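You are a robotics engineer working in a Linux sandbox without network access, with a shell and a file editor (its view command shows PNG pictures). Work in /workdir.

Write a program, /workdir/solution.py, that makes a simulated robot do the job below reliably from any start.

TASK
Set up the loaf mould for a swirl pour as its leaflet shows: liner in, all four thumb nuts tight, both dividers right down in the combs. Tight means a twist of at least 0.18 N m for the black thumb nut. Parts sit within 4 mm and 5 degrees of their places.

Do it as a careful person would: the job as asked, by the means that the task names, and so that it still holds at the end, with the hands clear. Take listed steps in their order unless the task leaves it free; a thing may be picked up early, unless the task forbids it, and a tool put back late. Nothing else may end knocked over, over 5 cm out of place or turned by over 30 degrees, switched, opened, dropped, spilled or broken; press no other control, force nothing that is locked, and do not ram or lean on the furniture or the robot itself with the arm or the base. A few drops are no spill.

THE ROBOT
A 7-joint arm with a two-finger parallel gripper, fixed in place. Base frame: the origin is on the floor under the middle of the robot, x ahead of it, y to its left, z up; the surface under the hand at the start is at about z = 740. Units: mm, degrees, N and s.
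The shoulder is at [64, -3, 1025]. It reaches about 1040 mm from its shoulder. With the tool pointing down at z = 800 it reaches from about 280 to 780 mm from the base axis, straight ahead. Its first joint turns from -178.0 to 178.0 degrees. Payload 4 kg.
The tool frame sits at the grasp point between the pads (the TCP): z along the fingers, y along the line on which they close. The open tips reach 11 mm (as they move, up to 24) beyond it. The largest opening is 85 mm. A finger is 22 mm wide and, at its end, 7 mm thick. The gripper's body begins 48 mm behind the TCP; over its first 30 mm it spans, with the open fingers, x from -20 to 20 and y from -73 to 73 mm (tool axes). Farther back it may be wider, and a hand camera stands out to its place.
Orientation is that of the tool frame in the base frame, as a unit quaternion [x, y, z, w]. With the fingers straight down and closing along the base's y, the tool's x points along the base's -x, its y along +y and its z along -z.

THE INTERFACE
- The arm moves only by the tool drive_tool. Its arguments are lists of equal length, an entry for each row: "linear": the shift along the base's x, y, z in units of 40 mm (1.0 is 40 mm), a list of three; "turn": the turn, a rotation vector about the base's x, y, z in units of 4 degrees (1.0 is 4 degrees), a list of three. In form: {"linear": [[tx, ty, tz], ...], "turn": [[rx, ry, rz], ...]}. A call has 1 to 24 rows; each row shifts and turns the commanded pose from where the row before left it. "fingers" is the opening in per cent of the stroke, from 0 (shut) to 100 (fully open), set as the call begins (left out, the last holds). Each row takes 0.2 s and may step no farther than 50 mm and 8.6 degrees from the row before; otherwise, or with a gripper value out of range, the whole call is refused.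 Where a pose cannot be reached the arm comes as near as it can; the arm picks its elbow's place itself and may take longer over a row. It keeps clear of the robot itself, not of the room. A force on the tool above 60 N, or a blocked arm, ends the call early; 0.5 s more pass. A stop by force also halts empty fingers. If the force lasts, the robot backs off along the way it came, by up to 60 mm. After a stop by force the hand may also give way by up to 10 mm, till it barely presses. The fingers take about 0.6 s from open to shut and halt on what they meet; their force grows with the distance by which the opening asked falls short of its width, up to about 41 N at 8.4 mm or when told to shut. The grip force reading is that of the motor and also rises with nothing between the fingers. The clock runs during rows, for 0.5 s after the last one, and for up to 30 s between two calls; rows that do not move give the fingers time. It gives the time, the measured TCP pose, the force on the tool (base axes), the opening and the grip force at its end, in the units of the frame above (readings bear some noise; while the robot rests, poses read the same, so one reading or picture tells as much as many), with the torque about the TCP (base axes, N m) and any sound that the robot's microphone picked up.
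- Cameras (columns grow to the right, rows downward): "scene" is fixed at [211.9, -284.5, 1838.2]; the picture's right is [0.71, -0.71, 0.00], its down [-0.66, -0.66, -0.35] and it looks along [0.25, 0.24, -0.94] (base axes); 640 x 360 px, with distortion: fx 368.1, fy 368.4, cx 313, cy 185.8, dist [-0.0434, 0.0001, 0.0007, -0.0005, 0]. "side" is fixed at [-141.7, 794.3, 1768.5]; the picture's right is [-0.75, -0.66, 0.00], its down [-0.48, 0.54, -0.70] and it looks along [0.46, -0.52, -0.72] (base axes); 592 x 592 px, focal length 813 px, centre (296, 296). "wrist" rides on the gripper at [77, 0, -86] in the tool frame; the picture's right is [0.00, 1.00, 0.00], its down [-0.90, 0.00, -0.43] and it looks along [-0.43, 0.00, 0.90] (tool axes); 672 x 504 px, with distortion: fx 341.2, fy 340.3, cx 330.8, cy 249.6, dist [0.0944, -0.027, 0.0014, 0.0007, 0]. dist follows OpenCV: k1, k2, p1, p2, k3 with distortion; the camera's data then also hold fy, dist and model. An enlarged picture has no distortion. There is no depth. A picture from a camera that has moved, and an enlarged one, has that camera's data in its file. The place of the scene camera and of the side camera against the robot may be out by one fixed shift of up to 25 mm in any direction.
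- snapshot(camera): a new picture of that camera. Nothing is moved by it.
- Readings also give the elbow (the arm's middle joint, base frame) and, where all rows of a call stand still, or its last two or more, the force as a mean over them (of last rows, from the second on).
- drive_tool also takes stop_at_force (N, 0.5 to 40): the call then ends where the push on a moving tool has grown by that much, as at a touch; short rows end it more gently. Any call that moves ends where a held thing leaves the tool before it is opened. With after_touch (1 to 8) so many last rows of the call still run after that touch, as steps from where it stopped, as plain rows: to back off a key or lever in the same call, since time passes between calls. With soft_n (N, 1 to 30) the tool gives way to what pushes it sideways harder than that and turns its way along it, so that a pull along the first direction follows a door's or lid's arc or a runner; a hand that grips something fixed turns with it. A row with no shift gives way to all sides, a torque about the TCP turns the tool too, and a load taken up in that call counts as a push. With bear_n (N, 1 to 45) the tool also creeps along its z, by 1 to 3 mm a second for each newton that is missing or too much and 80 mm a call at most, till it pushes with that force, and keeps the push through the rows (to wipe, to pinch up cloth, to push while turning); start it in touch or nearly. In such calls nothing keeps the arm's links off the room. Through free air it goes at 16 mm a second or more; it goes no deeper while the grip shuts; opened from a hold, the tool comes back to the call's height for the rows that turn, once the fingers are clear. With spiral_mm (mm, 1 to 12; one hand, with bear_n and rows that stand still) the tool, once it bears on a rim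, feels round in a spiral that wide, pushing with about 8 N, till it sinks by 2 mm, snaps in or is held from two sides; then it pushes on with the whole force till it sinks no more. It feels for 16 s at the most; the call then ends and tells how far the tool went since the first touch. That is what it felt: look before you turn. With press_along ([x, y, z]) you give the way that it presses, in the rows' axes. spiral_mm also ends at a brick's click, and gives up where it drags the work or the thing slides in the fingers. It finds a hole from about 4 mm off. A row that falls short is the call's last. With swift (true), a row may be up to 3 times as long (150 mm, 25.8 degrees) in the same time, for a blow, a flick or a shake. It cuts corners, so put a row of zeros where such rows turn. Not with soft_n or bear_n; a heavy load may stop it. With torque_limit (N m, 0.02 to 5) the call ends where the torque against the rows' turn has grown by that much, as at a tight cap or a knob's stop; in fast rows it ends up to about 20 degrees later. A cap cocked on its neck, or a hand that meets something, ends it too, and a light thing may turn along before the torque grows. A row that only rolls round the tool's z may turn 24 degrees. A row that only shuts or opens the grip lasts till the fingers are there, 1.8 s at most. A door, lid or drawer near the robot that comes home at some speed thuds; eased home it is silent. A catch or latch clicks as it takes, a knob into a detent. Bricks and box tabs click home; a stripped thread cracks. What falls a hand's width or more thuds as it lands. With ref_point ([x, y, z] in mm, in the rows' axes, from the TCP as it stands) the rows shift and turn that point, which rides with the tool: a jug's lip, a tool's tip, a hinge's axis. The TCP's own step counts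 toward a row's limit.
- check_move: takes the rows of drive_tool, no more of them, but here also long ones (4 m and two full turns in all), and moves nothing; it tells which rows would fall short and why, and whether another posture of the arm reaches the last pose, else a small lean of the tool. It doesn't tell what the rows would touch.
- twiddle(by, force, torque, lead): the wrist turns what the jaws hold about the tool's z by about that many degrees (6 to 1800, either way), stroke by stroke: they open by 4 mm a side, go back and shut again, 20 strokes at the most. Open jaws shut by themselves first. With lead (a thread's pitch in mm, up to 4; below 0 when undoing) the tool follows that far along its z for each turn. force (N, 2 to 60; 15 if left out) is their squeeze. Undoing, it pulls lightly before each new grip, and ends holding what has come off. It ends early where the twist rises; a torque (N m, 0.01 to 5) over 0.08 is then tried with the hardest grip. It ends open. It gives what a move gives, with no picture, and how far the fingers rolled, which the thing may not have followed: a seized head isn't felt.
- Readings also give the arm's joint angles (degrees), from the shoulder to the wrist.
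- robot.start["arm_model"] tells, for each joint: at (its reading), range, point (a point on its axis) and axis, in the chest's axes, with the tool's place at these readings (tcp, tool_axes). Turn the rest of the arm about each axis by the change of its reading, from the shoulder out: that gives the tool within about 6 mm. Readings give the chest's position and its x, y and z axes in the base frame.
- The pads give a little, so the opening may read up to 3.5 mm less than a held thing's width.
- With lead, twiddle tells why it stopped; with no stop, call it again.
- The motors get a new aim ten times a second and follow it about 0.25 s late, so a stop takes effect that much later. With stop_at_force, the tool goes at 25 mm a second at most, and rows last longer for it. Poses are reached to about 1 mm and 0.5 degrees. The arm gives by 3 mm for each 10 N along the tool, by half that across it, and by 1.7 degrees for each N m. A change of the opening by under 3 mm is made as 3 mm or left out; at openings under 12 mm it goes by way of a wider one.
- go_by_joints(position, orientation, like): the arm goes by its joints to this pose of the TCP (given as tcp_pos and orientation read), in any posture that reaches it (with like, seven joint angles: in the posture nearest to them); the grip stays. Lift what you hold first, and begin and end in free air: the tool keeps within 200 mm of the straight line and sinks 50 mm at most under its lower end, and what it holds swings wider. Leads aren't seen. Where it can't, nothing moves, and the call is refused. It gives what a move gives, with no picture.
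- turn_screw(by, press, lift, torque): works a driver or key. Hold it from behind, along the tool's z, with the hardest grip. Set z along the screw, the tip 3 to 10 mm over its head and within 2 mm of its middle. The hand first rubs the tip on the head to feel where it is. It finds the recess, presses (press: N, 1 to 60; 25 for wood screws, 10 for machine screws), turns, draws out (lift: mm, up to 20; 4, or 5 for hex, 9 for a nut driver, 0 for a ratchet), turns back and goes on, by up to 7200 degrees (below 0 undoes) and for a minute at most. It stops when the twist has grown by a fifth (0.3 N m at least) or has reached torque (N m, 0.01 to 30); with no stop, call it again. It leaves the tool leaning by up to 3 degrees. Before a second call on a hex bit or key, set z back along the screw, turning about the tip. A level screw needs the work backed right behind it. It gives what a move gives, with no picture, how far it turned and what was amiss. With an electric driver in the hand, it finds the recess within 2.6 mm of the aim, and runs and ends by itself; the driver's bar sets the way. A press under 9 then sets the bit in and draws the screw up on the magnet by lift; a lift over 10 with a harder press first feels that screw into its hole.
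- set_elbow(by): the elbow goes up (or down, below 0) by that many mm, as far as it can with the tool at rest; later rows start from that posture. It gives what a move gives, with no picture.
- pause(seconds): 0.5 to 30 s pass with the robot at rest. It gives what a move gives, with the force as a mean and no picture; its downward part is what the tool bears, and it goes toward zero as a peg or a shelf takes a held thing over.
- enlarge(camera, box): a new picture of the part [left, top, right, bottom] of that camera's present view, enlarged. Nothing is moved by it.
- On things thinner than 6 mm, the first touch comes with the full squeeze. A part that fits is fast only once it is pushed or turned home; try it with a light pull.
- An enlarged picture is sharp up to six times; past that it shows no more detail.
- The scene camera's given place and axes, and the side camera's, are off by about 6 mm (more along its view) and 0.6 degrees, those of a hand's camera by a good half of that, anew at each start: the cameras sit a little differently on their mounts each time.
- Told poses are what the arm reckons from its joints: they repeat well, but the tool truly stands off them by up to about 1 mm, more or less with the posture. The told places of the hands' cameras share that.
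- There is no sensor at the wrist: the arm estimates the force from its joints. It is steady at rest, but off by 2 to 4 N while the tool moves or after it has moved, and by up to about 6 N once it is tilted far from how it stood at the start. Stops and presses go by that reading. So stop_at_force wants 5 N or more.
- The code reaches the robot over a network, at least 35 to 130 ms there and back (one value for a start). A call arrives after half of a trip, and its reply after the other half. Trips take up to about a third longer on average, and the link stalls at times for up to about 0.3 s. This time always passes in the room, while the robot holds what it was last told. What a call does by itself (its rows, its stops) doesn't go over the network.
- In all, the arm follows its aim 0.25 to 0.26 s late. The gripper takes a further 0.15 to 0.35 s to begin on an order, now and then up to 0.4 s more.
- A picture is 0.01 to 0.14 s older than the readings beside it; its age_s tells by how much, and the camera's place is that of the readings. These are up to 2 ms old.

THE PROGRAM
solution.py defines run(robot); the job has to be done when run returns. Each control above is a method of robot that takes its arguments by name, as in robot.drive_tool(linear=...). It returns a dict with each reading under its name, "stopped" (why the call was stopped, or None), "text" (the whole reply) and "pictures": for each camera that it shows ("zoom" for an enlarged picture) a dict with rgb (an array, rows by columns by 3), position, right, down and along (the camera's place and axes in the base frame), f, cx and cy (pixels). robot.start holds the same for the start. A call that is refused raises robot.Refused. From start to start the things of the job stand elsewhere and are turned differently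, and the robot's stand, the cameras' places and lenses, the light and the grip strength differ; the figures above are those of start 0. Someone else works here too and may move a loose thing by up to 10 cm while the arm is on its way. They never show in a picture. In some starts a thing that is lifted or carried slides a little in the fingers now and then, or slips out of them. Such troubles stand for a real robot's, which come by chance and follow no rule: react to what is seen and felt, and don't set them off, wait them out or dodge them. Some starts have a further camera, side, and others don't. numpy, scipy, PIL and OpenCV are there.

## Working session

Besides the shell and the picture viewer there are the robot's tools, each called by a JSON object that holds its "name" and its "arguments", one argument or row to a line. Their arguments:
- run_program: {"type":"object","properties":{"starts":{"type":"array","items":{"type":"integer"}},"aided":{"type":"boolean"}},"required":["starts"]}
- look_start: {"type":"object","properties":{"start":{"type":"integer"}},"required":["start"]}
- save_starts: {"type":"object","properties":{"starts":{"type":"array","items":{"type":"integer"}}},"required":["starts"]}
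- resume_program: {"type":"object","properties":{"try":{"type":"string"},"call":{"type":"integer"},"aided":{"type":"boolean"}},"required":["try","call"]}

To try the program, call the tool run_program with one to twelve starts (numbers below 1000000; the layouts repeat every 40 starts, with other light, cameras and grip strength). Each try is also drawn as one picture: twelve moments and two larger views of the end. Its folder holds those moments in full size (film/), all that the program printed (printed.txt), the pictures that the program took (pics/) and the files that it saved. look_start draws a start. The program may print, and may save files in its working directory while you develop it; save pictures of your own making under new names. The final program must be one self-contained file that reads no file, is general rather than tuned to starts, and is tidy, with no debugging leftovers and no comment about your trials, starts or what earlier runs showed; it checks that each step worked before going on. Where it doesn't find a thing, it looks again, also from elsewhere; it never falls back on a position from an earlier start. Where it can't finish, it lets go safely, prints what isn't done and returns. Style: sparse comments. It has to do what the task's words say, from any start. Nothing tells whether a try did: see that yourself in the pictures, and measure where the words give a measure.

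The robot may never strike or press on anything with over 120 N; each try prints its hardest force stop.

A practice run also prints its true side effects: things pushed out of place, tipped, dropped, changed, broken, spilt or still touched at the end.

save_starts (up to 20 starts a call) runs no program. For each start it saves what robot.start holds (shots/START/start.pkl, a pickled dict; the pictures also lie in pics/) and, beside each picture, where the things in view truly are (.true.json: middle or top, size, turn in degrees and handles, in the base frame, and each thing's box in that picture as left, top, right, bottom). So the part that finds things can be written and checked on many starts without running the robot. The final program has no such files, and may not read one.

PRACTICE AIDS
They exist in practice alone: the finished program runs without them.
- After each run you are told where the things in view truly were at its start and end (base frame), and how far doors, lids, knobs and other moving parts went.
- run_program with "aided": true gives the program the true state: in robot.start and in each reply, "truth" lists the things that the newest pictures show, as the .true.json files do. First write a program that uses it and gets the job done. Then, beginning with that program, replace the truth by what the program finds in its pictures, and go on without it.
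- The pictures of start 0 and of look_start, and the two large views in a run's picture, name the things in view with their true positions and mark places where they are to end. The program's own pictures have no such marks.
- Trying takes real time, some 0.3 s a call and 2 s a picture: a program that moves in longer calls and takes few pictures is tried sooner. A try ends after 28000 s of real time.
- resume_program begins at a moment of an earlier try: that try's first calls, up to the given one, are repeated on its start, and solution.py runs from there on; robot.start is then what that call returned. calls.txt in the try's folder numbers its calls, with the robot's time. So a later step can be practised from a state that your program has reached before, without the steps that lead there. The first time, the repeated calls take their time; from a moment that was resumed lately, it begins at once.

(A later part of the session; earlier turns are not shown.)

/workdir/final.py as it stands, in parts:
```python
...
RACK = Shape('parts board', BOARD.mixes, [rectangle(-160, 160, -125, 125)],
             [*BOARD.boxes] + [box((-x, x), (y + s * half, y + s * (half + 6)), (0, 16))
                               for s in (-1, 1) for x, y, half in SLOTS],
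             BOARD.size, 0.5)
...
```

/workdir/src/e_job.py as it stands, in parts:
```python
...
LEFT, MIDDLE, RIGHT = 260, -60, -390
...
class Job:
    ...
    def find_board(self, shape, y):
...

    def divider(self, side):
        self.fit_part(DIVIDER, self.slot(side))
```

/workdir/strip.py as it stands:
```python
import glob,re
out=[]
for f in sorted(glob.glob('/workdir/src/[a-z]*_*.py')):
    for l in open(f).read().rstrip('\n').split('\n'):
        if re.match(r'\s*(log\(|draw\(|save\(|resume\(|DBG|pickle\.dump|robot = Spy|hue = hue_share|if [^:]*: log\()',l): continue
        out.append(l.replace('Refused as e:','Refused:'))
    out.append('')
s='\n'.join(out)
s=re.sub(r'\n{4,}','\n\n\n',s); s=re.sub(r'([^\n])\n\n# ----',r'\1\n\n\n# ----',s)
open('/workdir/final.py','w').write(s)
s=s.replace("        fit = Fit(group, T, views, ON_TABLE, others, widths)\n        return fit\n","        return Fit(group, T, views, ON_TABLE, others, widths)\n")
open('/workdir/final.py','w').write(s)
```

```bash
cd /workdir && grep -n "RACK\|SLOTS" src/*.py && cat src/ee_rescue.py
```

```text
src/b_shapes.py:149:SLOTS = (110, -95, 6.7), (80, -45, 2.2), (80, 0, 2.2), (100, 47.5, 6.7), (100, 97.5, 6.7)
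src/b_shapes.py:150:RACK = Shape('parts board', BOARD.mixes, [rectangle(-160, 160, -125, 125)],
src/b_shapes.py:152:                               for s in (-1, 1) for x, y, half in SLOTS],
src/e_job.py:105:                self.boards = {shape: self.find_board(shape, y) for shape, y in ((BOARD, RIGHT), (RACK, LEFT))}
src/e_job.py:228:        rack, board = (self.boards[shape][:3, 3] for shape in (RACK, BOARD))
src/e_job.py:319:        arm, slot = self.arm, self.boards[RACK] @ shift(0, SLOTS[-1][1], 0)
src/ee_rescue.py:110:        homes = {LEFT: job.boards[RACK][1, 3], RIGHT: job.boards[BOARD][1, 3]}
src/ee_rescue.py:152:                T = job.boards[RACK] @ shift(0, y + 2.9 * lean, 0.5) @ rx(20 * lean) @ shift(0, 0, shape.size[2]) @ flip


# ---------------------------------------------------------------- parts that have fallen or lie awkwardly

BACK = 60
PAD = np.array([(x, 0, -z) for x in range(-10, 11, 2) for z in range(1, 36, 2)])
PINCHES = {LONG: [(box((-145, 145), (-6, 6), (-77, 0)), axis) for axis in (1, 2)],
           SHORT: [(SHORT.boxes[0], axis) for axis in range(3)],
           LINER: [(box((-113, 113), (s * 29.3, s * 38.5), (-14, 0)), 1) for s in (-1, 1)]
           + [(box((s * 113.3, s * 122.5), (-29, 29), (-14, 0)), 0) for s in (-1, 1)]
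           + [(box((-116.5, 116.5), (-32.5, 32.5), (-73, -3)), 1)]
           + [(box((s * 105, s * 120), (-32.5, 32.5), (-73, 0)), 2) for s in (-1, 1)],
           COMB: [(box((-26, 26), (-40, 11), (-8, 0)), axis) for axis in (1, 2)]
           + [(COMB.boxes[0], 2), (COMB.boxes[1], 0)]
           + [(box((s * 26, s * 72), (-11, 11), (-14, 0)), 1) for s in (-1, 1)],
           DIVIDER: [(DIVIDER.boxes[0], 1)]}
# The turns in which a part stays put on the table, each with a cost for the risk that it topples.
RESTS = {LONG: [(SAME, 2), (rx(90), 0), (rx(-90), 0), (ry(90), 8), (ry(-90), 8), (ry(180), 2)],
         SHORT: [(SAME, 1), (rx(90), 0), (rx(-90), 0), (ry(90), 1), (ry(-90), 1), (ry(180), 1)],
         LINER: [(SAME, 0), (rx(85.1), 0), (rx(-85.1), 0), (ry(85.1), 3), (ry(-85.1), 3)],
         COMB: [(SAME, 0), (rx(-90), 1), (ry(90), 6), (ry(-90), 6), (ry(180), 0)],
         DIVIDER: []}


def swept_hand(width):
    """The hand open on its way in, and all but shut on this width."""
    coming = np.concatenate([hand_boxes(opening_for(width)), HOUSINGS])
    coming[:, 0, 2] -= BACK
    return np.concatenate([coming, hand_boxes(width + 3)[2:]])


def any_grasps(shape):
    """(grasp, width, cost) for the ways to pinch the part; small pads far from its middle cost most."""
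    for (lo, hi), axis in PINCHES[shape]:
        y, width = np.eye(3)[axis], (hi - lo)[axis]
        hand = swept_hand(width)
        for z in [s * e for e in np.delete(np.eye(3), axis, 0) for s in (-1, 1)]:
            face = frame((lo + hi + z * (hi - lo)) / 2)
            face[:3, :3] = np.c_[np.cross(y, z), y, z]
            length, _, deep = abs((hi - lo) @ face[:3, :3])
            places = np.linspace(-1, 1, 2 * int(np.sqrt(length) / 2.5) + 1) * max(length / 2 - 10, 0) * (length > 25)
            for x, depth, pitch, flip in itertools.product(set(places), {min(d, deep - 1.5) for d in (8, 12, 22)},
                                                           range(-60, 61, 15), (0, 180)):
                grasp = face @ grasp_at(x, 0, width, depth, pitch, flip)
                pad = apply(grasp, PAD + (0, 0, tip_reach(width)))
                pad = pad[((pad > lo) & (pad < hi)).all(1)]
                if len(pad) > 12 and clearance((grasp, hand), (SAME, shape.boxes)) > 1:
                    yield grasp, width, (norm(pad.mean(0) - shape.middle[:3, 3]) + 40) / np.sqrt(4 * len(pad))


class Rescue:
    """Gets a part into its usual grasp from wherever it lies, if need be by setting it down better in between."""

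    def __init__(self, job, shape, place):
        self.job, self.arm, self.shape, self.place = job, job.arm, shape, place
        self.spots, self.failed = [], []
        self.sides = shape.flips[:2 if shape in (LONG, SHORT, DIVIDER) else 1]
        self.usual = [(side, *option) for side in self.sides for option in job.usual_grasps(shape, place)]
        options = [(side @ grasp, WAYS[shape].width, cost / 300) for side, cost, _, grasp in self.usual]
        self.grasps, self.widths, self.costs = (np.array(column) for column in zip(*options, *any_grasps(shape)))

    def solids(self):
        return self.job.solids() + [(T, shape.boxes, 0) for shape, T in self.job.loose]

    def things(self):
        return self.job.furniture() + self.solids() + [(frame(p), ANY_NUT) for p in self.spots]

    def floor(self, *poses):
        parts = self.job.loose + [(self.shape, T) for T in poses]
        return max([CLEAR_Z] + [apply(T, corners(shape.boxes))[:, 2].max() + 25 for shape, T in parts])

    def possible(self, shape, poses):
        """Which poses leave the part in front of the leaflets and out of the table, the mould and its like."""
        job = self.job
        (table, leaflets, _, *boards), plate = job.furniture(), (job.base, BASE.boxes[:-len(RODS)])
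        ok = (inv(leaflets[0]) @ poses @ shape.middle)[:, 2, 3] > 0
        for thing in [table, *boards, plate, *job.solids()[1:], *[(T, s.boxes) for s, T in job.loose if s is shape]]:
            ok[ok] = clearance((poses[ok], shape.boxes), thing) > -5
        return ok

    def missing(self, shape):
        return WAYS[shape].count - sum(s is shape for s, _ in self.job.placed + self.job.loose)

    def admit(self, shape, guesses, views):
        """Enters the parts that show at any of these poses in the stock."""
        solids = self.solids() + self.job.furniture()[3:]
        for fit in sorted((fit_any_way(shape, T, views, solids) for T in guesses), key=lambda fit: -fit.worth):
            if fit.share > .6: log('     cand', shape.name, f'{fit.worth:.0f} {fit.share:.2f}/{fit.seen}', p6(fit.T @ shape.middle))
            if (self.missing(shape) and fit.share > 0.58 and fit.worth > 45 and self.possible(shape, fit.T[None])[0]
                    and hue_share(shape, fit.T, views, solids) > 0.6):
                log('  stock', shape.name, f'{fit.worth:.0f} {fit.share:.2f}/{fit.seen}', p6(fit.T @ shape.middle), held_truth(self.job, fit.T, shape))
                self.job.loose.append((shape, fit.T))

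    def take_stock(self, y):
        """Finds the mould and the loose parts in this stretch of the table, any way up."""
        job, arm, views = self.job, self.arm, []
        stands = [(-110, aside, 22) for aside in (-130, 0, 130)] + [(40, aside, 10) for aside in (130, 0, -130)]
        arm.open_to(85)
        for x, aside, pitch in stands:
            job.carry(arm.drawn_in(pointing_down((job.base[0, 3] + x, y + aside, 1060), 0, pitch)), self.floor())
            views.append(arm.look())
        if not job.check_mould(views):
            job.find_mould()
        pickle.dump(dict(shape=self.shape.name, c=np.array([job.base[0, 3], y]), views=[v.n for v in views], truth=arm.robot.truth, base=job.base, boards={s.name: T for s, T in job.boards.items()}, place=self.place, placed=[(s.name, T) for s, T in job.placed]), open(f'drop{_N[0]:04d}.pkl', 'wb'))
        self.sort_out(views, np.array([job.base[0, 3], y]))

    def sort_out(self, views, centre):
        job = self.job
        job.loose = []
        homes = {LEFT: job.boards[RACK][1, 3], RIGHT: job.boards[BOARD][1, 3]}
        kinds = [shape for shape, way in WAYS.items() if shape is self.shape or abs(homes[way.side] - centre[1]) < 330]
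        self.admit(self.shape, [job.base @ shift(0, 0, z) @ self.place for z in (0, 8, 20, 40)], views)
        for shape in filter(self.missing, kinds):
            found = search(shape, views, job.top - 20 + BOARD.size[2] + shape.size[2], centre, 330,
                           np.arange(0, 360 / len(WAYS[shape].turns), 1.5), 3)
            self.admit(shape, [T for score, T in found if score > 0.3], views)
        region = shift(*centre, job.top - 20), np.array([box((-260, 260), (-330, 330), (-4, 300))])
        for shape in kinds:
            before = np.inf
            while 0 < self.missing(shape) < before:
                before = self.missing(shape)
                self.admit(shape, search_any_way(shape, views, region, self.solids() + job.furniture()[3:],
                                                 lambda poses: self.possible(shape, poses)), views)
        self.spots = [p for p in dark_spots(views, centre, 330) if not within(p, self.solids(), 12)]
        log('  spots', *self.spots)

    def room(self, hands, widths):
        """How far the hand keeps off everything in each of these poses, and on its way there; negative out of reach."""
        arm, (table, *others) = self.arm, self.things()
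        hovers, room = hands @ shift(0, 0, -BACK), np.full(len(hands), -9.0)
        ok = slant(hands) < 95
        for poses in (hands, hovers, shift(0, 0, 60) @ hands, arm.drawn_in(shift(0, 0, 220) @ hands)):
            ok[ok] = arm.reaches(poses[ok]) if ok.any() else []
        room[ok] = 6
        for width in set(widths):
            for thing in [table] + others:
                for poses, boxes in ((hands, swept_hand(width)), (shift(0, 0, 45) @ hovers, swept_hand(85))):
                    some = (room > 0) & (widths == width)
                    room[some] = np.minimum(room[some], clearance((poses[some], boxes), thing))
        return room

    def cost_at(self, T):
        """What the lack of room costs for each grasp on the part at T."""
        room = self.room(T @ self.grasps, self.widths)
        return np.where(room > 0.3, 4 / np.maximum(room, 0.3), np.inf)

    def rests(self):
        """(pose, risk) for each way that the part can be set down: before the mould, behind it and on the board."""
        job, shape, things = self.job, self.shape, self.things()[1:]
        if shape is DIVIDER:
            for y, lean, flip in itertools.product((47.5, 97.5), (-1, 1), shape.flips):
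                T = job.boards[RACK] @ shift(0, y + 2.9 * lean, 0.5) @ rx(20 * lean) @ shift(0, 0, shape.size[2]) @ flip
                if min(clearance((T, shape.boxes), thing) for thing in self.solids()) > 10:
                    yield T, 0
        front = min(apply(T, corners(board.boxes))[:, 0].min() for board, T in job.boards.items())
        things.append((shift(front - 10, 0, 0) @ ry(90), SLAB))
        table = at(job.base, (*job.base[:2, 3], job.top - 20))[:3, 3]
        areas = [[table + (s * x, y, 0) for x in range(100, 170, 10) for y in range(-90, 91, 30)] for s in (-1, 1)]
        areas.append([job.boards[BOARD][:3, 3] + (x, y, 0) for x in range(-90, 91, 30) for y in range(-30, 61, 30)])
        for (turn, risk), yaw, area in itertools.product(RESTS[shape], range(0, 360, 30), areas):
            T = rz(yaw_of(job.base) + yaw) @ turn @ inv(shape.middle)
            poses = np.array([frame(p - (0, 0, apply(T, corners(shape.boxes))[:, 2].min())) @ T for p in area])
            room = np.min([clearance((shift(0, 0, 9 * (area is areas[2])) @ poses, shape.boxes), thing)
                           for thing in things if area is not areas[2] or thing[0] is not job.boards[BOARD]], 0)
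            extent = abs(apply(inv(job.boards[BOARD]) @ poses[room.argmax()], corners(shape.boxes))[:, :2]).max(0)
            if room.max() > 10 and (area is not areas[2] or (extent < (155, 120)).all()):
                yield poses[room.argmax()], risk + 40 / room.max() + 2 * (area is areas[2])

    def plan(self, T):
        """The best grasp (its number) at T, and the rests with what is still to do from each; None if there is none."""
        here, usual = self.costs + self.cost_at(T), len(self.usual)
        for hand in self.failed:
            here[norm((T @ self.grasps - hand)[:, :3, 3]) < 25] += 20
        onward, rests = np.where(np.arange(len(here)) < usual, 0, np.inf), []
        if here[:usual].min() > 12 and here[usual:].min(initial=np.inf) < np.inf:
            rests = list(self.rests())
            costs = np.array([self.cost_at(pose) for pose, _ in rests]).reshape(len(rests), len(here))
            for _ in range(4):
                to_go = [risk for _, risk in rests] + (self.costs + costs + onward).min(1)
                onward[usual:] = (costs + to_go[:, None] + 6).min(0, initial=np.inf)[usual:]
            rests = [(cost, pose) for cost, (pose, _) in zip(to_go, rests) if cost < np.inf]
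        best = (here + onward).argmin()
        log('  plan', (here < np.inf).sum(), 'of', len(here), 'rests', len(rests), 'best', best, f'usual {best < usual} {here[best]:.1f}+{onward[best]:.1f} w{self.widths[best]} slant {slant(T @ self.grasps[best]):.0f}', p6(inv(self.shape.middle) @ self.grasps[best]))
        return (best, rests) if (here + onward)[best] < np.inf else None

    def look_closer(self, T, hand):
        """The part's pose as seen on the way in to this pose of the hand; None if it is not there."""
        job, arm, hover = self.job, self.arm, hand @ shift(0, 0, -BACK)
        job.carry(hover, self.floor(T))
        arm.open_to(85)
        stands, views = np.array([hover @ shift(0, side, -15) for side in (-35, 35)]), []
        for stand in [*stands[self.room(stands, np.full(2, 85)) > 3], hover]:
            arm.go(stand)
            views.append(arm.look())
        fit = fit_any_way(self.shape, T, views, self.solids() + job.furniture()[3:], (2, 2, 2, 1, 1, 1))
        log('closer', len(views), p6(inv(T @ self.shape.middle) @ fit.T @ self.shape.middle), [round(f.worth) for f in DBG], f'{fit.share:.2f}/{fit.seen}', held_truth(job, fit.T, self.shape))
        draw(fit, f'c{_N[0]}', 1)
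        return fit.T if fit.share > 0.5 else None

    def in_hand(self, views):
        """Measures how the part sits in the fingers."""
        job = self.job
        fits = [Fit([(self.shape.wire, job.grip)], shift(x, 0, z) @ ry(pitch), [view.from_hand() for view in views],
                    (2, .3, 2, .5, 3, .5))
                for x, z in [(0, 0)] + ring(6, 4) for pitch in (0, -3, 3, -7, 7, -12, 12, -18, 18, -26, 26)]
        fit = max(fits, key=lambda fit: fit.worth - 0.3 * (norm(fit.T[:3, 3]) + tilt_of(fit.T)))
        log('in hand', p6(fit.T), f'{fit.share:.2f}/{fit.seen}', held_truth(job, self.arm.pose @ fit.T @ job.grip))
        draw(fit, f'i{_N[0]}', 1)
        if fit.share > 0.5:
            job.grip = fit.T @ job.grip

    def set_down(self, rests, width):
        """Sets the held part down on the best of the rests that the hand can get to; gives its pose, or None."""
        job, arm = self.job, self.arm
        poses = np.array([pose for _, pose in rests])
        for _ in range(3):
            room = self.room(poses @ inv(job.grip), np.full(len(poses), width))
            costs = np.where(room > 0, [cost for cost, _ in rests] + 4 / np.maximum(room, 0.3), np.inf)
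            if costs.min() == np.inf:
                break
            T, views = poses[costs.argmin()], []
            log('rest', p6(T @ self.shape.middle), f'{costs.min():.1f} room {room[costs.argmin()]:.1f} slant {slant(T @ inv(job.grip)):.0f}')
            job.carry(shift(0, 0, 90) @ T @ inv(job.grip), self.floor())
            for height in (60, 25):
                arm.go(shift(0, 0, height) @ T @ inv(job.grip), stop_at_force=8)
                if arm.stopped:
                    # An early touch shows how far the part has slid down in the fingers.
                    job.grip = inv(arm.pose) @ shift(0, 0, (T - arm.pose @ job.grip)[2, 3]) @ arm.pose @ job.grip
                    arm.rise(height)
                views.append(arm.look())
            self.in_hand(views)
            hand = T @ inv(job.grip)
            if self.room(hand[None], np.array([width]))[0] > -2:
                arm.go(shift(0, 0, 8) @ hand, stop_at_force=10)
                arm.go(shift(0, 0, -8) @ hand, stop_at_force=6, step=2)
                log('down', p6(inv(T) @ arm.pose @ job.grip))
                job.let_go(opening_for(width))
                arm.go(arm.pose @ shift(0, 0, 30 - BACK))
                return T
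        job.put_back()
        return None

    def make_way(self):
        """Stands the fitted long wall aside, as no finger gets between it and one that lies on the base."""
        log('MAKE WAY')
        job, way = self.job, WAYS[LONG]
        T = job.base @ job.placed[0][1]
        grasp = min(way.grasps, key=lambda grasp: job.strain(T @ grasp))
        job.carry(shift(0, 0, 70) @ T @ grasp, self.floor())
        if not job.close_on(LONG, T, grasp, way.width):
            return False
        job.placed.pop()
        self.set_down([(risk, pose) for pose, risk in self.rests() if tilt_of(pose) < 5], way.width)
        return True

    def choose(self, y):
        """Takes stock till a part of the kind can be taken or is in place, strays first; gives its pose and plan."""
        job, shape, seen = self.job, self.shape, False
        for y in (y, WAYS[shape].side, job.base[1, 3], LEFT + RIGHT - WAYS[shape].side):
            self.take_stock(y)
            stock, parts = job.loose, [T for s, T in job.loose if s is shape]
            if any(job.accept(shape, T @ side, self.place) for T in parts for side in self.sides):
                return None, None
            parts.sort(key=lambda T: (abs(T[2, 2]) > 0.995 and not job.in_mould(T[:3, 3]), -(T @ shape.middle)[2, 3]))
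            for T in parts:
                job.loose = [part for part in stock if part[1] is not T]
                seen, plan = True, self.plan(T)
                if plan:
                    return T, plan
            job.loose = stock
            if shape is LONG and job.placed and any(job.in_mould(T[:3, 3]) for T in parts) and self.make_way():
                return self.choose(job.base[1, 3])
        raise Trouble(f'the {shape.name} lies where the hand cannot take it' if seen else f'no {shape.name} in sight')

    def fetch(self, y):
        """Gives the part's place as it is held, or None if it has fallen right into that place."""
        job, arm, shape, T = self.job, self.arm, self.shape, None
        for _ in range(12):
            plan = T is not None and self.plan(T)
            if not plan:
                T, plan = self.choose(y)
                if T is None:
                    return None
            (best, rests), y = plan, T[1, 3]
            grasp, width = self.grasps[best], self.widths[best]
            seen = self.look_closer(T, T @ grasp)
            if seen is not None and (norm(((seen - T) @ grasp)[:3, 3]) > 8 or norm(turn_of(seen @ inv(T))) > 8):
                T = seen
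            elif seen is None or not job.close_on(shape, seen, grasp, width):
                self.failed.append(T @ grasp)
                job.loose, T = job.loose + [(shape, T)], None
            elif best < len(self.usual):
                _, _, turn, grasp = self.usual[best]
                job.grip, goal = inv(grasp), self.place @ rz(turn)
                job.carry(job.over(goal), self.floor())
                return goal
            else:
                T = self.set_down(rests, width)
                y = arm.pose[1, 3]
        raise Trouble(f'could not take the {shape.name}')
```

```bash
cd /workdir && python3 - <<'E'
p='src/e_job.py'
s=open(p).read()
s=s.replace("""    def divider(self, side):
        self.fit_part""","""    def divider(self, side):
        # Measured afresh, as the walls stood before the rack's edges at first.
        self.boards[RACK] = self.find_board(RACK, LEFT)
        self.fit_part""")
open(p,'w').write(s)
E
python3 strip.py && python3 un.py; cp final.py solution.py && cp final.py final_v3.py && python3 -m py_compile solution.py; grep -n "log(\|draw(\|DBG\|pickle\|save(\|Spy\|resume\|truth\|open(" solution.py; awk 'length>120' solution.py | wc -l; wc -l solution.py; diff final_v2.py final_v3.py
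```

```text
unused top ['run']
unused methods []
attrs stored never read []
self attrs undefined []
unused local clearance middle
unused local clearance half
unused local __init__ edge
unused local __init__ a
unused local __init__ b
unused local __init__ faces
unused local __init__ i
unused local misfit pose
unused local edge_windows sharp
unused local slide_of z
unused local misfit mend
unused local eased axis
unused local travel z
unused local review poses
unused local sight_outline widths
unused local any_grasps deep
unused local sort_out homes
unused local rests table
unused local rests s
unused local inspect outward
unused local inspect side
unused local plan cost
unused local sight view
unused local sight shifts
448:        light = np.log(cv2.GaussianBlur(rgb.max(2), (0, 0), 2) + 10)
1211:    def withdraw(self):
1989:    job.withdraw()
0
1989 solution.py
190a191,208
> class Pads:
>     """The edges of the wide open finger pads that the hand camera sees, in the tool frame; `out` is the dark side."""
> 
>     mixes, boxes, bevel = np.float32([(0.7, 0.7, 0.7)]), np.zeros((0, 2, 3)), 0.0
> 
>     def __init__(self):
>         lines = np.array([((-11.1, 42.6, -24), (-11.1, 42.6, 4), (1, 0, 0)),
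>                           ((-7, 42.6, 10.35), (7, 42.6, 10.35), (0, 0, -1)),
>                           ((10.9, 44.1, -25), (10.9, 44.1, 4), (0, -1, 0)),
>                           ((10.9, 49.2, -25), (10.9, 49.2, -3), (0, 1, 0)),
>                           ((10.9, 44.6, -27.2), (10.9, 48.7, -27.2), (0, 0, -1))])
>         marks = [(p, unit(b - a), out) for a, b, out in (*lines, *lines * (1, -1, 1)) for p in marks_along(a, b)]
>         self.points, self.along, self.out = (np.array(m) for m in zip(*marks))
> 
>     def facing(self, eye):
>         return True
> 
> 
229c247
< NUT = Nut()
---
> NUT, PADS = Nut(), Pads()
350c368,369
<         seen, pixel, tangent = self.outline(shape, T, solids + [(self.hand, hand_boxes(self.gap), 1.5)])
---
>         hand = [] if shape is PADS else [(self.hand, hand_boxes(self.gap), 1.5)]
>         seen, pixel, tangent = self.outline(shape, T, solids + hand)
562c581,584
<     """The camera's mounting error and the base's pose, from views of the bare base."""
---
>     """The camera's mounting error, the base's pose and the share of its edges met, from views of the bare base.
> 
>     The arm's own errors can skew what the base tells, so the finger pads in the views settle the last rounds.
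>     """
565,571d586
<     for width in (14, 8, 4, 2, 1.5):
<         marks, seen = [], 0
<         for view in views:
<             view.cam = view.told @ frame(x[6:9], x[9:])
<             visible, found, pixel, normal = view.edges(BASE, base @ frame(x[:3], x[3:6]), width, [])
<             marks.append((view, BASE.points[found], pixel[found], normal[found]))
<             seen += visible.sum()
573,576c588,594
<         def misfit(x):
<             pose, mend = base @ frame(x[:3], x[3:6]), frame(x[6:9], x[9:])
<             return np.concatenate([((view.project(apply(pose, points), view.told @ mend) - pixel) * normal).sum(1)
<                                    for view, points, pixel, normal in marks])
---
>     def pose(shape, view, x):
>         return view.hand if shape is PADS else base @ frame(x[:3], x[3:6])
> 
>     def misfit(x):
>         mend = frame(x[6:9], x[9:])
>         return np.concatenate([((view.project(apply(pose(shape, view, x), points), view.told @ mend) - pixel)
>                                 * normal).sum(1) for shape, view, points, pixel, normal in marks])
578,579c596,607
<         x = solve(misfit, x, sigma, width / 2.5)
<     return frame(x[6:9], x[9:]), base @ frame(x[:3], x[3:6]), (abs(misfit(x)) < 0.8).sum() / max(seen, 1)
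---
>     shares = []
>     for shapes, widths in (([BASE], (14, 8, 4, 2, 1.5)), ([BASE, PADS], (8, 5, 3, 2.5))):
>         for width in widths:
>             marks, seen = [], 0
>             for shape, view in itertools.product(shapes, views):
>                 view.cam = view.told @ frame(x[6:9], x[9:])
>                 visible, found, pixel, normal = view.edges(shape, pose(shape, view, x), width, [])
>                 marks.append((shape, view, shape.points[found], pixel[found], normal[found]))
>                 seen += visible.sum()
>             x = solve(misfit, x, sigma, width / 2.5)
>         shares.append((abs(misfit(x)) < 0.8).sum() / max(seen, 1))
>     return frame(x[6:9], x[9:]), base @ frame(x[:3], x[3:6]), shares[0]
1166c1194,1195
<         self.carry(shift(0, 0, 60) @ self.source)
---
>         # Carried high, as a part that has turned in the fingers hangs lower than reckoned.
>         self.carry(shift(0, 0, 60) @ self.source, CLEAR_Z + 60)
1170a1200,1210
>     def shelve(self):
>         """Levels the held divider in a wide slot of the rack and leans it there; it would miss its own narrow one."""
>         arm, slot = self.arm, self.boards[RACK] @ shift(0, SLOTS[-1][1], 0)
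>         hand = min((slot @ shift(0, 0, DIVIDER.size[2]) @ rz(turn) @ inv(self.grip) for turn in (0, 180)),
>                    key=self.strain)
>         self.carry(shift(0, 0, 80) @ hand, CLEAR_Z + 60)
>         arm.go(shift(0, 0, 10) @ hand, stop_at_force=12, step=4)
>         arm.bear(15, 20)
>         arm.go(*[slot @ shift(0, lean / 7, 1) @ rx(lean) @ inv(slot) @ hand for lean in (0, 27)], step=5)
>         self.let_go(opening_for(DIVIDER.size[1]))
> 
1320c1360
<                     self.put_back()
---
>                     (self.shelve if shape is DIVIDER else self.put_back)()
1358a1399,1400
>         # Measured afresh, as the walls stood before the rack's edges at first.
>         self.boards[RACK] = self.find_board(RACK, LEFT)
```

{"name": "run_program", "arguments": {
  "starts": [304,316,321,329,334]
}}

```text
start 304: the program ran to its end; ended at 2101 s after 904 calls; force stops 0; side effects: none; picture: runs/052_start304/film.png
truly, at the start (base frame, mm): grooved mould base middle [560.0, -65.0, 798.0], turned -82.0 degrees; purple mould liner middle [561.0, -322.0, 787.0], turned -92.0 degrees; long mould wall middle [550.0, 359.0, 789.0], turned -2.0 degrees; short mould wall middle [478.0, 168.0, 785.0], turned -92.0 degrees; red comb clamp middle [475.0, -417.0, 758.0], turned -92.0 degrees; swirl divider middle [546.0, 263.0, 801.0], turned -2.0 degrees; long mould wall middle [548.0, 309.0, 789.0], turned -2.0 degrees; short mould wall middle [608.0, 164.0, 785.0], turned -92.0 degrees; red comb clamp middle [641.0, -422.0, 758.0], turned -92.0 degrees; swirl divider middle [545.0, 218.0, 801.0], turned -2.0 degrees; black thumb nut middle [408.0, -514.0, 758.0], turned 97.0 degrees; black thumb nut middle [521.0, -492.0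, 758.0], turned -2.0 degrees; black thumb nut middle [605.0, -494.0, 758.0], turned 120.0 degrees; black thumb nut middle [695.0, -511.0, 758.0], turned 20.0 degrees; fittings board middle [559.0, -397.0, 745.0], turned -92.0 degrees
truly, at the end (base frame, mm): grooved mould base middle [560.0, -65.0, 798.0], turned -82.0 degrees; purple mould liner middle [559.0, -66.0, 796.0], turned 8.0 degrees; long mould wall middle [521.0, -71.0, 790.0], turned -82.0 degrees; short mould wall middle [577.0, -188.0, 794.0], turned -82.0 degrees; red comb clamp middle [577.0, -184.0, 836.0], turned 99.0 degrees; swirl divider middle [550.0, -67.0, 814.0], turned 98.0 degrees; long mould wall middle [599.0, -60.0, 790.0], turned 98.0 degrees; short mould wall middle [543.0, 57.0, 794.0], turned -82.0 degrees; red comb clamp middle [542.0, 55.0, 836.0], turned -82.0 degrees; swirl divider middle [570.0, -64.0, 814.0], turned -82.0 degrees; black thumb nut middle [483.0, 61.0, 850.0], turned 156.0 degrees; black thumb nut middle [598.0, 78.0, 850.0], turned -24.0 degrees; black thumb nut middle [521.0, -207.0, 850.0], turned 104.0 degrees; black thumb nut middle [636.0, -191.0, 850.0], turned -52.0 degrees; slotted parts board middle [546.0, 261.0, 753.0], turned -92.0 degrees; loaf mould leaflet middle [865.0, 172.0, 873.0], turned -85.0 degrees
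The mould is set up.

start 316: the program ran to its end; ended at 1951 s after 815 calls; force stops 0; side effects: none; picture: runs/052_start316/film.png
truly, at the start (base frame, mm): grooved mould base middle [420.0, -81.0, 798.0], turned -91.0 degrees; purple mould liner middle [411.0, -323.0, 787.0], turned -87.0 degrees; long mould wall middle [395.0, 350.0, 789.0], turned 10.0 degrees; short mould wall middle [364.0, 149.0, 785.0], turned -80.0 degrees; red comb clamp middle [333.0, -424.0, 758.0], turned -87.0 degrees; swirl divider middle [411.0, 255.0, 801.0], turned 10.0 degrees; long mould wall middle [404.0, 301.0, 789.0], turned 10.0 degrees; short mould wall middle [492.0, 171.0, 785.0], turned -80.0 degrees; red comb clamp middle [499.0, -416.0, 758.0], turned -87.0 degrees; swirl divider middle [419.0, 211.0, 801.0], turned 10.0 degrees; black thumb nut middle [266.0, -525.0, 758.0], turned -13.0 degrees; black thumb nut middle [401.0, -533.0, 750.0], turned 24.0 degrees; black thumb nut middle [455.0, -493.0, 758.0], turned 3.0 degrees; black thumb nut middle [524.0, -504.0, 758.0], turned 118.0 degrees; slotted parts board middle [412.0, 253.0, 753.0], turned -80.0 degrees; loaf mould leaflet middle [722.0, 169.0, 873.0], turned -92.0 degrees
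truly, at the end (base frame, mm): grooved mould base middle [419.0, -81.0, 798.0], turned -90.0 degrees; purple mould liner middle [419.0, -81.0, 796.0], turned 180.0 degrees; long mould wall middle [379.0, -80.0, 790.0], turned -90.0 degrees; short mould wall middle [418.0, -204.0, 794.0], turned -91.0 degrees; red comb clamp middle [419.0, -201.0, 836.0], turned 90.0 degrees; swirl divider middle [409.0, -81.0, 814.0], turned -90.0 degrees; long mould wall middle [458.0, -81.0, 790.0], turned 90.0 degrees; short mould wall middle [418.0, 43.0, 794.0], turned -90.0 degrees; red comb clamp middle [419.0, 40.0, 836.0], turned -90.0 degrees; swirl divider middle [429.0, -80.0, 814.0], turned -90.0 degrees; black thumb nut middle [477.0, 54.0, 850.0], turned -11.0 degrees; black thumb nut middle [476.0, -217.0, 850.0], turned 17.0 degrees; black thumb nut middle [360.0, -216.0, 850.0], turned -26.0 degrees; black thumb nut middle [361.0, 55.0, 850.0], turned 146.0 degrees; slotted parts board middle [412.0, 254.0, 753.0], turned -80.0 degrees; loaf mould leaflet middle [722.0, 169.0, 873.0], turned -92.0 degrees
The mould is set up.

start 321: the program ran to its end; ended at 2064 s after 867 calls; force stops 0; side effects: none; picture: runs/052_start321/film.png
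truly, at the start (base frame, mm): grooved mould base middle [624.0, -38.0, 798.0], turned -89.0 degrees; purple mould liner middle [574.0, -274.0, 787.0], turned -90.0 degrees; long mould wall middle [588.0, 390.0, 789.0], turned -4.0 degrees; short mould wall middle [511.0, 201.0, 785.0], turned -94.0 degrees; red comb clamp middle [490.0, -372.0, 758.0], turned -90.0 degrees; swirl divider middle [582.0, 294.0, 801.0], turned -4.0 degrees; long mould wall middle [585.0, 340.0, 789.0], turned -4.0 degrees; short mould wall middle [641.0, 193.0, 785.0], turned -94.0 degrees; red comb clamp middle [656.0, -372.0, 758.0], turned -90.0 degrees; swirl divider middle [579.0, 249.0, 801.0], turned -4.0 degrees; black thumb nut middle [492.0, -482.0, 753.0], turned -179.0 degrees; black thumb nut middle [567.0, -484.0, 750.0], turned -95.0 degrees; black thumb nut middle [629.0, -468.0, 758.0], turned -177.0 degrees; black thumb nut middle [678.0, -447.0, 758.0], turned 0.0 degrees; fittings board middle [574.0, -349.0, 745.0], turned -90.0 degrees
truly, at the end (base frame, mm): grooved mould base middle [621.0, -39.0, 798.0], turned -90.0 degrees; purple mould liner middle [622.0, -39.0, 796.0], turned -180.0 degrees; long mould wall middle [581.0, -39.0, 790.0], turned -90.0 degrees; short mould wall middle [621.0, -163.0, 794.0], turned -89.0 degrees; red comb clamp middle [622.0, -159.0, 836.0], turned 90.0 degrees; swirl divider middle [611.0, -39.0, 814.0], turned -90.0 degrees; long mould wall middle [660.0, -39.0, 790.0], turned 90.0 degrees; short mould wall middle [620.0, 84.0, 794.0], turned -90.0 degrees; red comb clamp middle [621.0, 82.0, 836.0], turned -89.0 degrees; swirl divider middle [631.0, -39.0, 814.0], turned -90.0 degrees; black thumb nut middle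 [678.0, 97.0, 850.0], turned -56.0 degrees; black thumb nut middle [680.0, -174.0, 850.0], turned -97.0 degrees; black thumb nut middle [562.0, 96.0, 850.0], turned -176.0 degrees; black thumb nut middle [564.0, -175.0, 850.0], turned 4.0 degrees; slotted parts board middle [582.0, 293.0, 753.0], turned -93.0 degrees; loaf mould leaflet middle [892.0, 301.0, 873.0], turned -85.0 degrees
The mould is set up.

start 329: the program ran to its end; ended at 2010 s after 815 calls; force stops 0; side effects: none; picture: runs/052_start329/film.png
truly, at the start (base frame, mm): grooved mould base middle [566.0, -89.0, 798.0], turned -88.0 degrees; purple mould liner middle [548.0, -336.0, 787.0], turned -87.0 degrees; long mould wall middle [615.0, 344.0, 789.0], turned -8.0 degrees; short mould wall middle [524.0, 162.0, 785.0], turned -98.0 degrees; red comb clamp middle [469.0, -438.0, 758.0], turned -87.0 degrees; swirl divider middle [602.0, 249.0, 801.0], turned -8.0 degrees; long mould wall middle [608.0, 295.0, 789.0], turned -8.0 degrees; short mould wall middle [653.0, 144.0, 785.0], turned -98.0 degrees; red comb clamp middle [635.0, -430.0, 758.0], turned -87.0 degrees; swirl divider middle [596.0, 205.0, 801.0], turned -8.0 degrees; black thumb nut middle [451.0, -513.0, 758.0], turned 3.0 degrees; black thumb nut middle [505.0, -502.0, 758.0], turned -104.0 degrees; black thumb nut middle [591.0, -507.0, 758.0], turned 3.0 degrees; black thumb nut middle [700.0, -499.0, 758.0], turned 124.0 degrees; fittings board middle [551.0, -411.0, 745.0], turned -87.0 degrees
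truly, at the end (base frame, mm): grooved mould base middle [565.0, -89.0, 798.0], turned -88.0 degrees; purple mould liner middle [567.0, -88.0, 796.0], turned -178.0 degrees; long mould wall middle [526.0, -90.0, 790.0], turned -88.0 degrees; short mould wall middle [570.0, -212.0, 794.0], turned -88.0 degrees; red comb clamp middle [570.0, -209.0, 836.0], turned 92.0 degrees; swirl divider middle [576.0, -89.0, 814.0], turned -88.0 degrees; long mould wall middle [605.0, -87.0, 790.0], turned 92.0 degrees; short mould wall middle [560.0, 35.0, 794.0], turned -88.0 degrees; red comb clamp middle [561.0, 32.0, 836.0], turned -88.0 degrees; swirl divider middle [556.0, -90.0, 814.0], turned -88.0 degrees; black thumb nut middle [502.0, 45.0, 850.0], turned 28.0 degrees; black thumb nut middle [618.0, 49.0, 850.0], turned 169.0 degrees; black thumb nut middle [513.0, -226.0, 850.0], turned 11.0 degrees; black thumb nut middle [629.0, -222.0, 850.0], turned 67.0 degrees; slotted parts board middle [602.0, 248.0, 753.0], turned -98.0 degrees; loaf mould leaflet middle [891.0, 140.0, 873.0], turned -90.0 degrees
The mould is set up.

start 334: the program ran to its end; ended at 1928 s after 784 calls; force stops 0; side effects: none; picture: runs/052_start334/film.png
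truly, at the start (base frame, mm): grooved mould base middle [447.0, -28.0, 798.0], turned -91.0 degrees; purple mould liner middle [458.0, -291.0, 787.0], turned -97.0 degrees; long mould wall middle [505.0, 385.0, 789.0], turned 3.0 degrees; short mould wall middle [450.0, 189.0, 785.0], turned -87.0 degrees; red comb clamp middle [364.0, -378.0, 758.0], turned -97.0 degrees; swirl divider middle [510.0, 289.0, 801.0], turned 3.0 degrees; long mould wall middle [508.0, 335.0, 789.0], turned 3.0 degrees; short mould wall middle [579.0, 196.0, 785.0], turned -87.0 degrees; red comb clamp middle [529.0, -398.0, 758.0], turned -97.0 degrees; swirl divider middle [512.0, 244.0, 801.0], turned 3.0 degrees; black thumb nut middle [310.0, -485.0, 750.0], turned 2.0 degrees; black thumb nut middle [403.0, -458.0, 758.0], turned -7.0 degrees; black thumb nut middle [449.0, -471.0, 758.0], turned -61.0 degrees; black thumb nut middle [542.0, -474.0, 758.0], turned -7.0 degrees; slotted parts board middle [510.0, 287.0, 753.0], turned -87.0 degrees; loaf mould leaflet middle [791.0, 190.0, 873.0], turned -90.0 degrees
truly, at the end (base frame, mm): grooved mould base middle [446.0, -28.0, 798.0], turned -91.0 degrees; purple mould liner middle [445.0, -29.0, 796.0], turned 179.0 degrees; long mould wall middle [406.0, -28.0, 790.0], turned -91.0 degrees; short mould wall middle [442.0, -153.0, 794.0], turned -91.0 degrees; red comb clamp middle [443.0, -148.0, 836.0], turned 89.0 degrees; swirl divider middle [436.0, -28.0, 814.0], turned -92.0 degrees; long mould wall middle [486.0, -30.0, 790.0], turned 89.0 degrees; short mould wall middle [449.0, 95.0, 794.0], turned -91.0 degrees; red comb clamp middle [449.0, 93.0, 836.0], turned -91.0 degrees; swirl divider middle [456.0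, -28.0, 814.0], turned -92.0 degrees; black thumb nut middle [501.0, -165.0, 850.0], turned -17.0 degrees; black thumb nut middle [507.0, 106.0, 850.0], turned -34.0 degrees; black thumb nut middle [391.0, 108.0, 850.0], turned -22.0 degrees; black thumb nut middle [385.0, -162.0, 850.0], turned 1.0 degrees; slotted parts board middle [510.0, 288.0, 753.0], turned -87.0 degrees; loaf mould leaflet middle [791.0, 190.0, 873.0], turned -90.0 degrees
The mould is set up.
```

```bash
cd /workdir && cmp solution.py final_v3.py && echo same; ls runs | tail -8; for s in 304 316 321 329 334; do echo "== $s"; cat runs/052_start$s/printed.txt; awk '{d=$2-p; if($4=="pause" && d>2.0 && d<3.2 && q=="drive_tool") print; p=$2; q=$4}' runs/052_start$s/calls.txt; done
```

```text
same
050_start282
050_start288
051_start288
052_start304
052_start316
052_start321
052_start329
052_start334
== 304
The mould is set up.
== 316
The mould is set up.
== 321
The mould is set up.
569 1248.0 s pause
== 329
The mould is set up.
== 334
The mould is set up.
```

```bash
cd /workdir && for s in 304 316 321 329 334; do echo "== $s"; ls -l --time-style=full-iso runs/052_start$s/film.png runs/052_start$s/calls.txt | awk '{print $7,$9}'; ls -l --time-style=full-iso runs/052_start$s/pics | awk 'NR>1{print $7}' | sort | sed -n '1p;$p'; ls runs/052_start$s/pics/*.png | wc -l; done; for s in 282 284 288 291 293 298; do ls -l --time-style=full-iso runs/049_start$s/film.png | awk '{print $7,$9}'; done; ls -d runs/043*; nproc; uptime
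```

```text
== 304
00:00:00.000000000 runs/052_start304/calls.txt
00:00:00.000000000 runs/052_start304/film.png
00:00:00.000000000
00:00:00.000000000
222
== 316
00:00:00.000000000 runs/052_start316/calls.txt
00:00:00.000000000 runs/052_start316/film.png
00:00:00.000000000
00:00:00.000000000
200
== 321
00:00:00.000000000 runs/052_start321/calls.txt
00:00:00.000000000 runs/052_start321/film.png
00:00:00.000000000
00:00:00.000000000
210
== 329
00:00:00.000000000 runs/052_start329/calls.txt
00:00:00.000000000 runs/052_start329/film.png
00:00:00.000000000
00:00:00.000000000
200
== 334
00:00:00.000000000 runs/052_start334/calls.txt
00:00:00.000000000 runs/052_start334/film.png
00:00:00.000000000
00:00:00.000000000
195
00:00:00.000000000 runs/049_start282/film.png
00:00:00.000000000 runs/049_start284/film.png
00:00:00.000000000 runs/049_start288/film.png
00:00:00.000000000 runs/049_start291/film.png
00:00:00.000000000 runs/049_start293/film.png
00:00:00.000000000 runs/049_start298/film.png
runs/043_start205
runs/043_start207
runs/043_start222
runs/043_start223
runs/043_start230
runs/043_start233
runs/043_start237
runs/043_start239
2
 09:17:32 up 1 day, 10:21,  0 users,  load average: 0.01, 0.01, 0.00
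```

```bash
cd /workdir && for d in runs/049_start* runs/052_start*; do stat -c '%n  ctime %z' $d/film.png; done; sed -n '555,575p' runs/052_start321/calls.txt; ls runs/052_start321 runs/052_start321/film
```

```text
runs/049_start282/film.png  ctime 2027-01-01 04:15:49.142992729 +0000
runs/049_start284/film.png  ctime 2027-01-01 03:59:26.034951263 +0000
runs/049_start288/film.png  ctime 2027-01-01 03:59:54.722952473 +0000
runs/049_start291/film.png  ctime 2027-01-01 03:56:49.642944666 +0000
runs/049_start293/film.png  ctime 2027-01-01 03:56:56.226944944 +0000
runs/049_start298/film.png  ctime 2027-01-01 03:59:00.558950188 +0000
runs/052_start304/film.png  ctime 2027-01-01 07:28:37.851535477 +0000
runs/052_start316/film.png  ctime 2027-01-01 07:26:54.223531106 +0000
runs/052_start321/film.png  ctime 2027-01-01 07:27:35.603532852 +0000
runs/052_start329/film.png  ctime 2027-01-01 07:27:59.423533856 +0000
runs/052_start334/film.png  ctime 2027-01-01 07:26:14.603529435 +0000
555 1228.1 s go_by_joints
556 1229.1 s drive_tool
557 1230.2 s pause
558 1230.3 s enlarge
559 1232.6 s drive_tool
560 1236.4 s go_by_joints
561 1238.0 s drive_tool
562 1239.0 s drive_tool
563 1240.1 s pause
564 1240.2 s enlarge
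565 1241.6 s drive_tool
566 1242.8 s drive_tool
567 1244.0 s drive_tool
568 1245.3 s drive_tool
569 1248.0 s pause
570 1250.1 s drive_tool
571 1255.2 s go_by_joints
572 1256.3 s pause
573 1256.4 s snapshot
574 1258.3 s go_by_joints
575 1259.4 s pause
runs/052_start321:
calls.txt
film
film.png
pics
printed.txt
solution.py

runs/052_start321/film:
00_0s.png
01_65s.png
02_107s.png
03_176s.png
04_274s.png
05_423s.png
06_580s.png
07_901s.png
08_1154s.png
09_1434s.png
10_1755s.png
11_2064s.png
```

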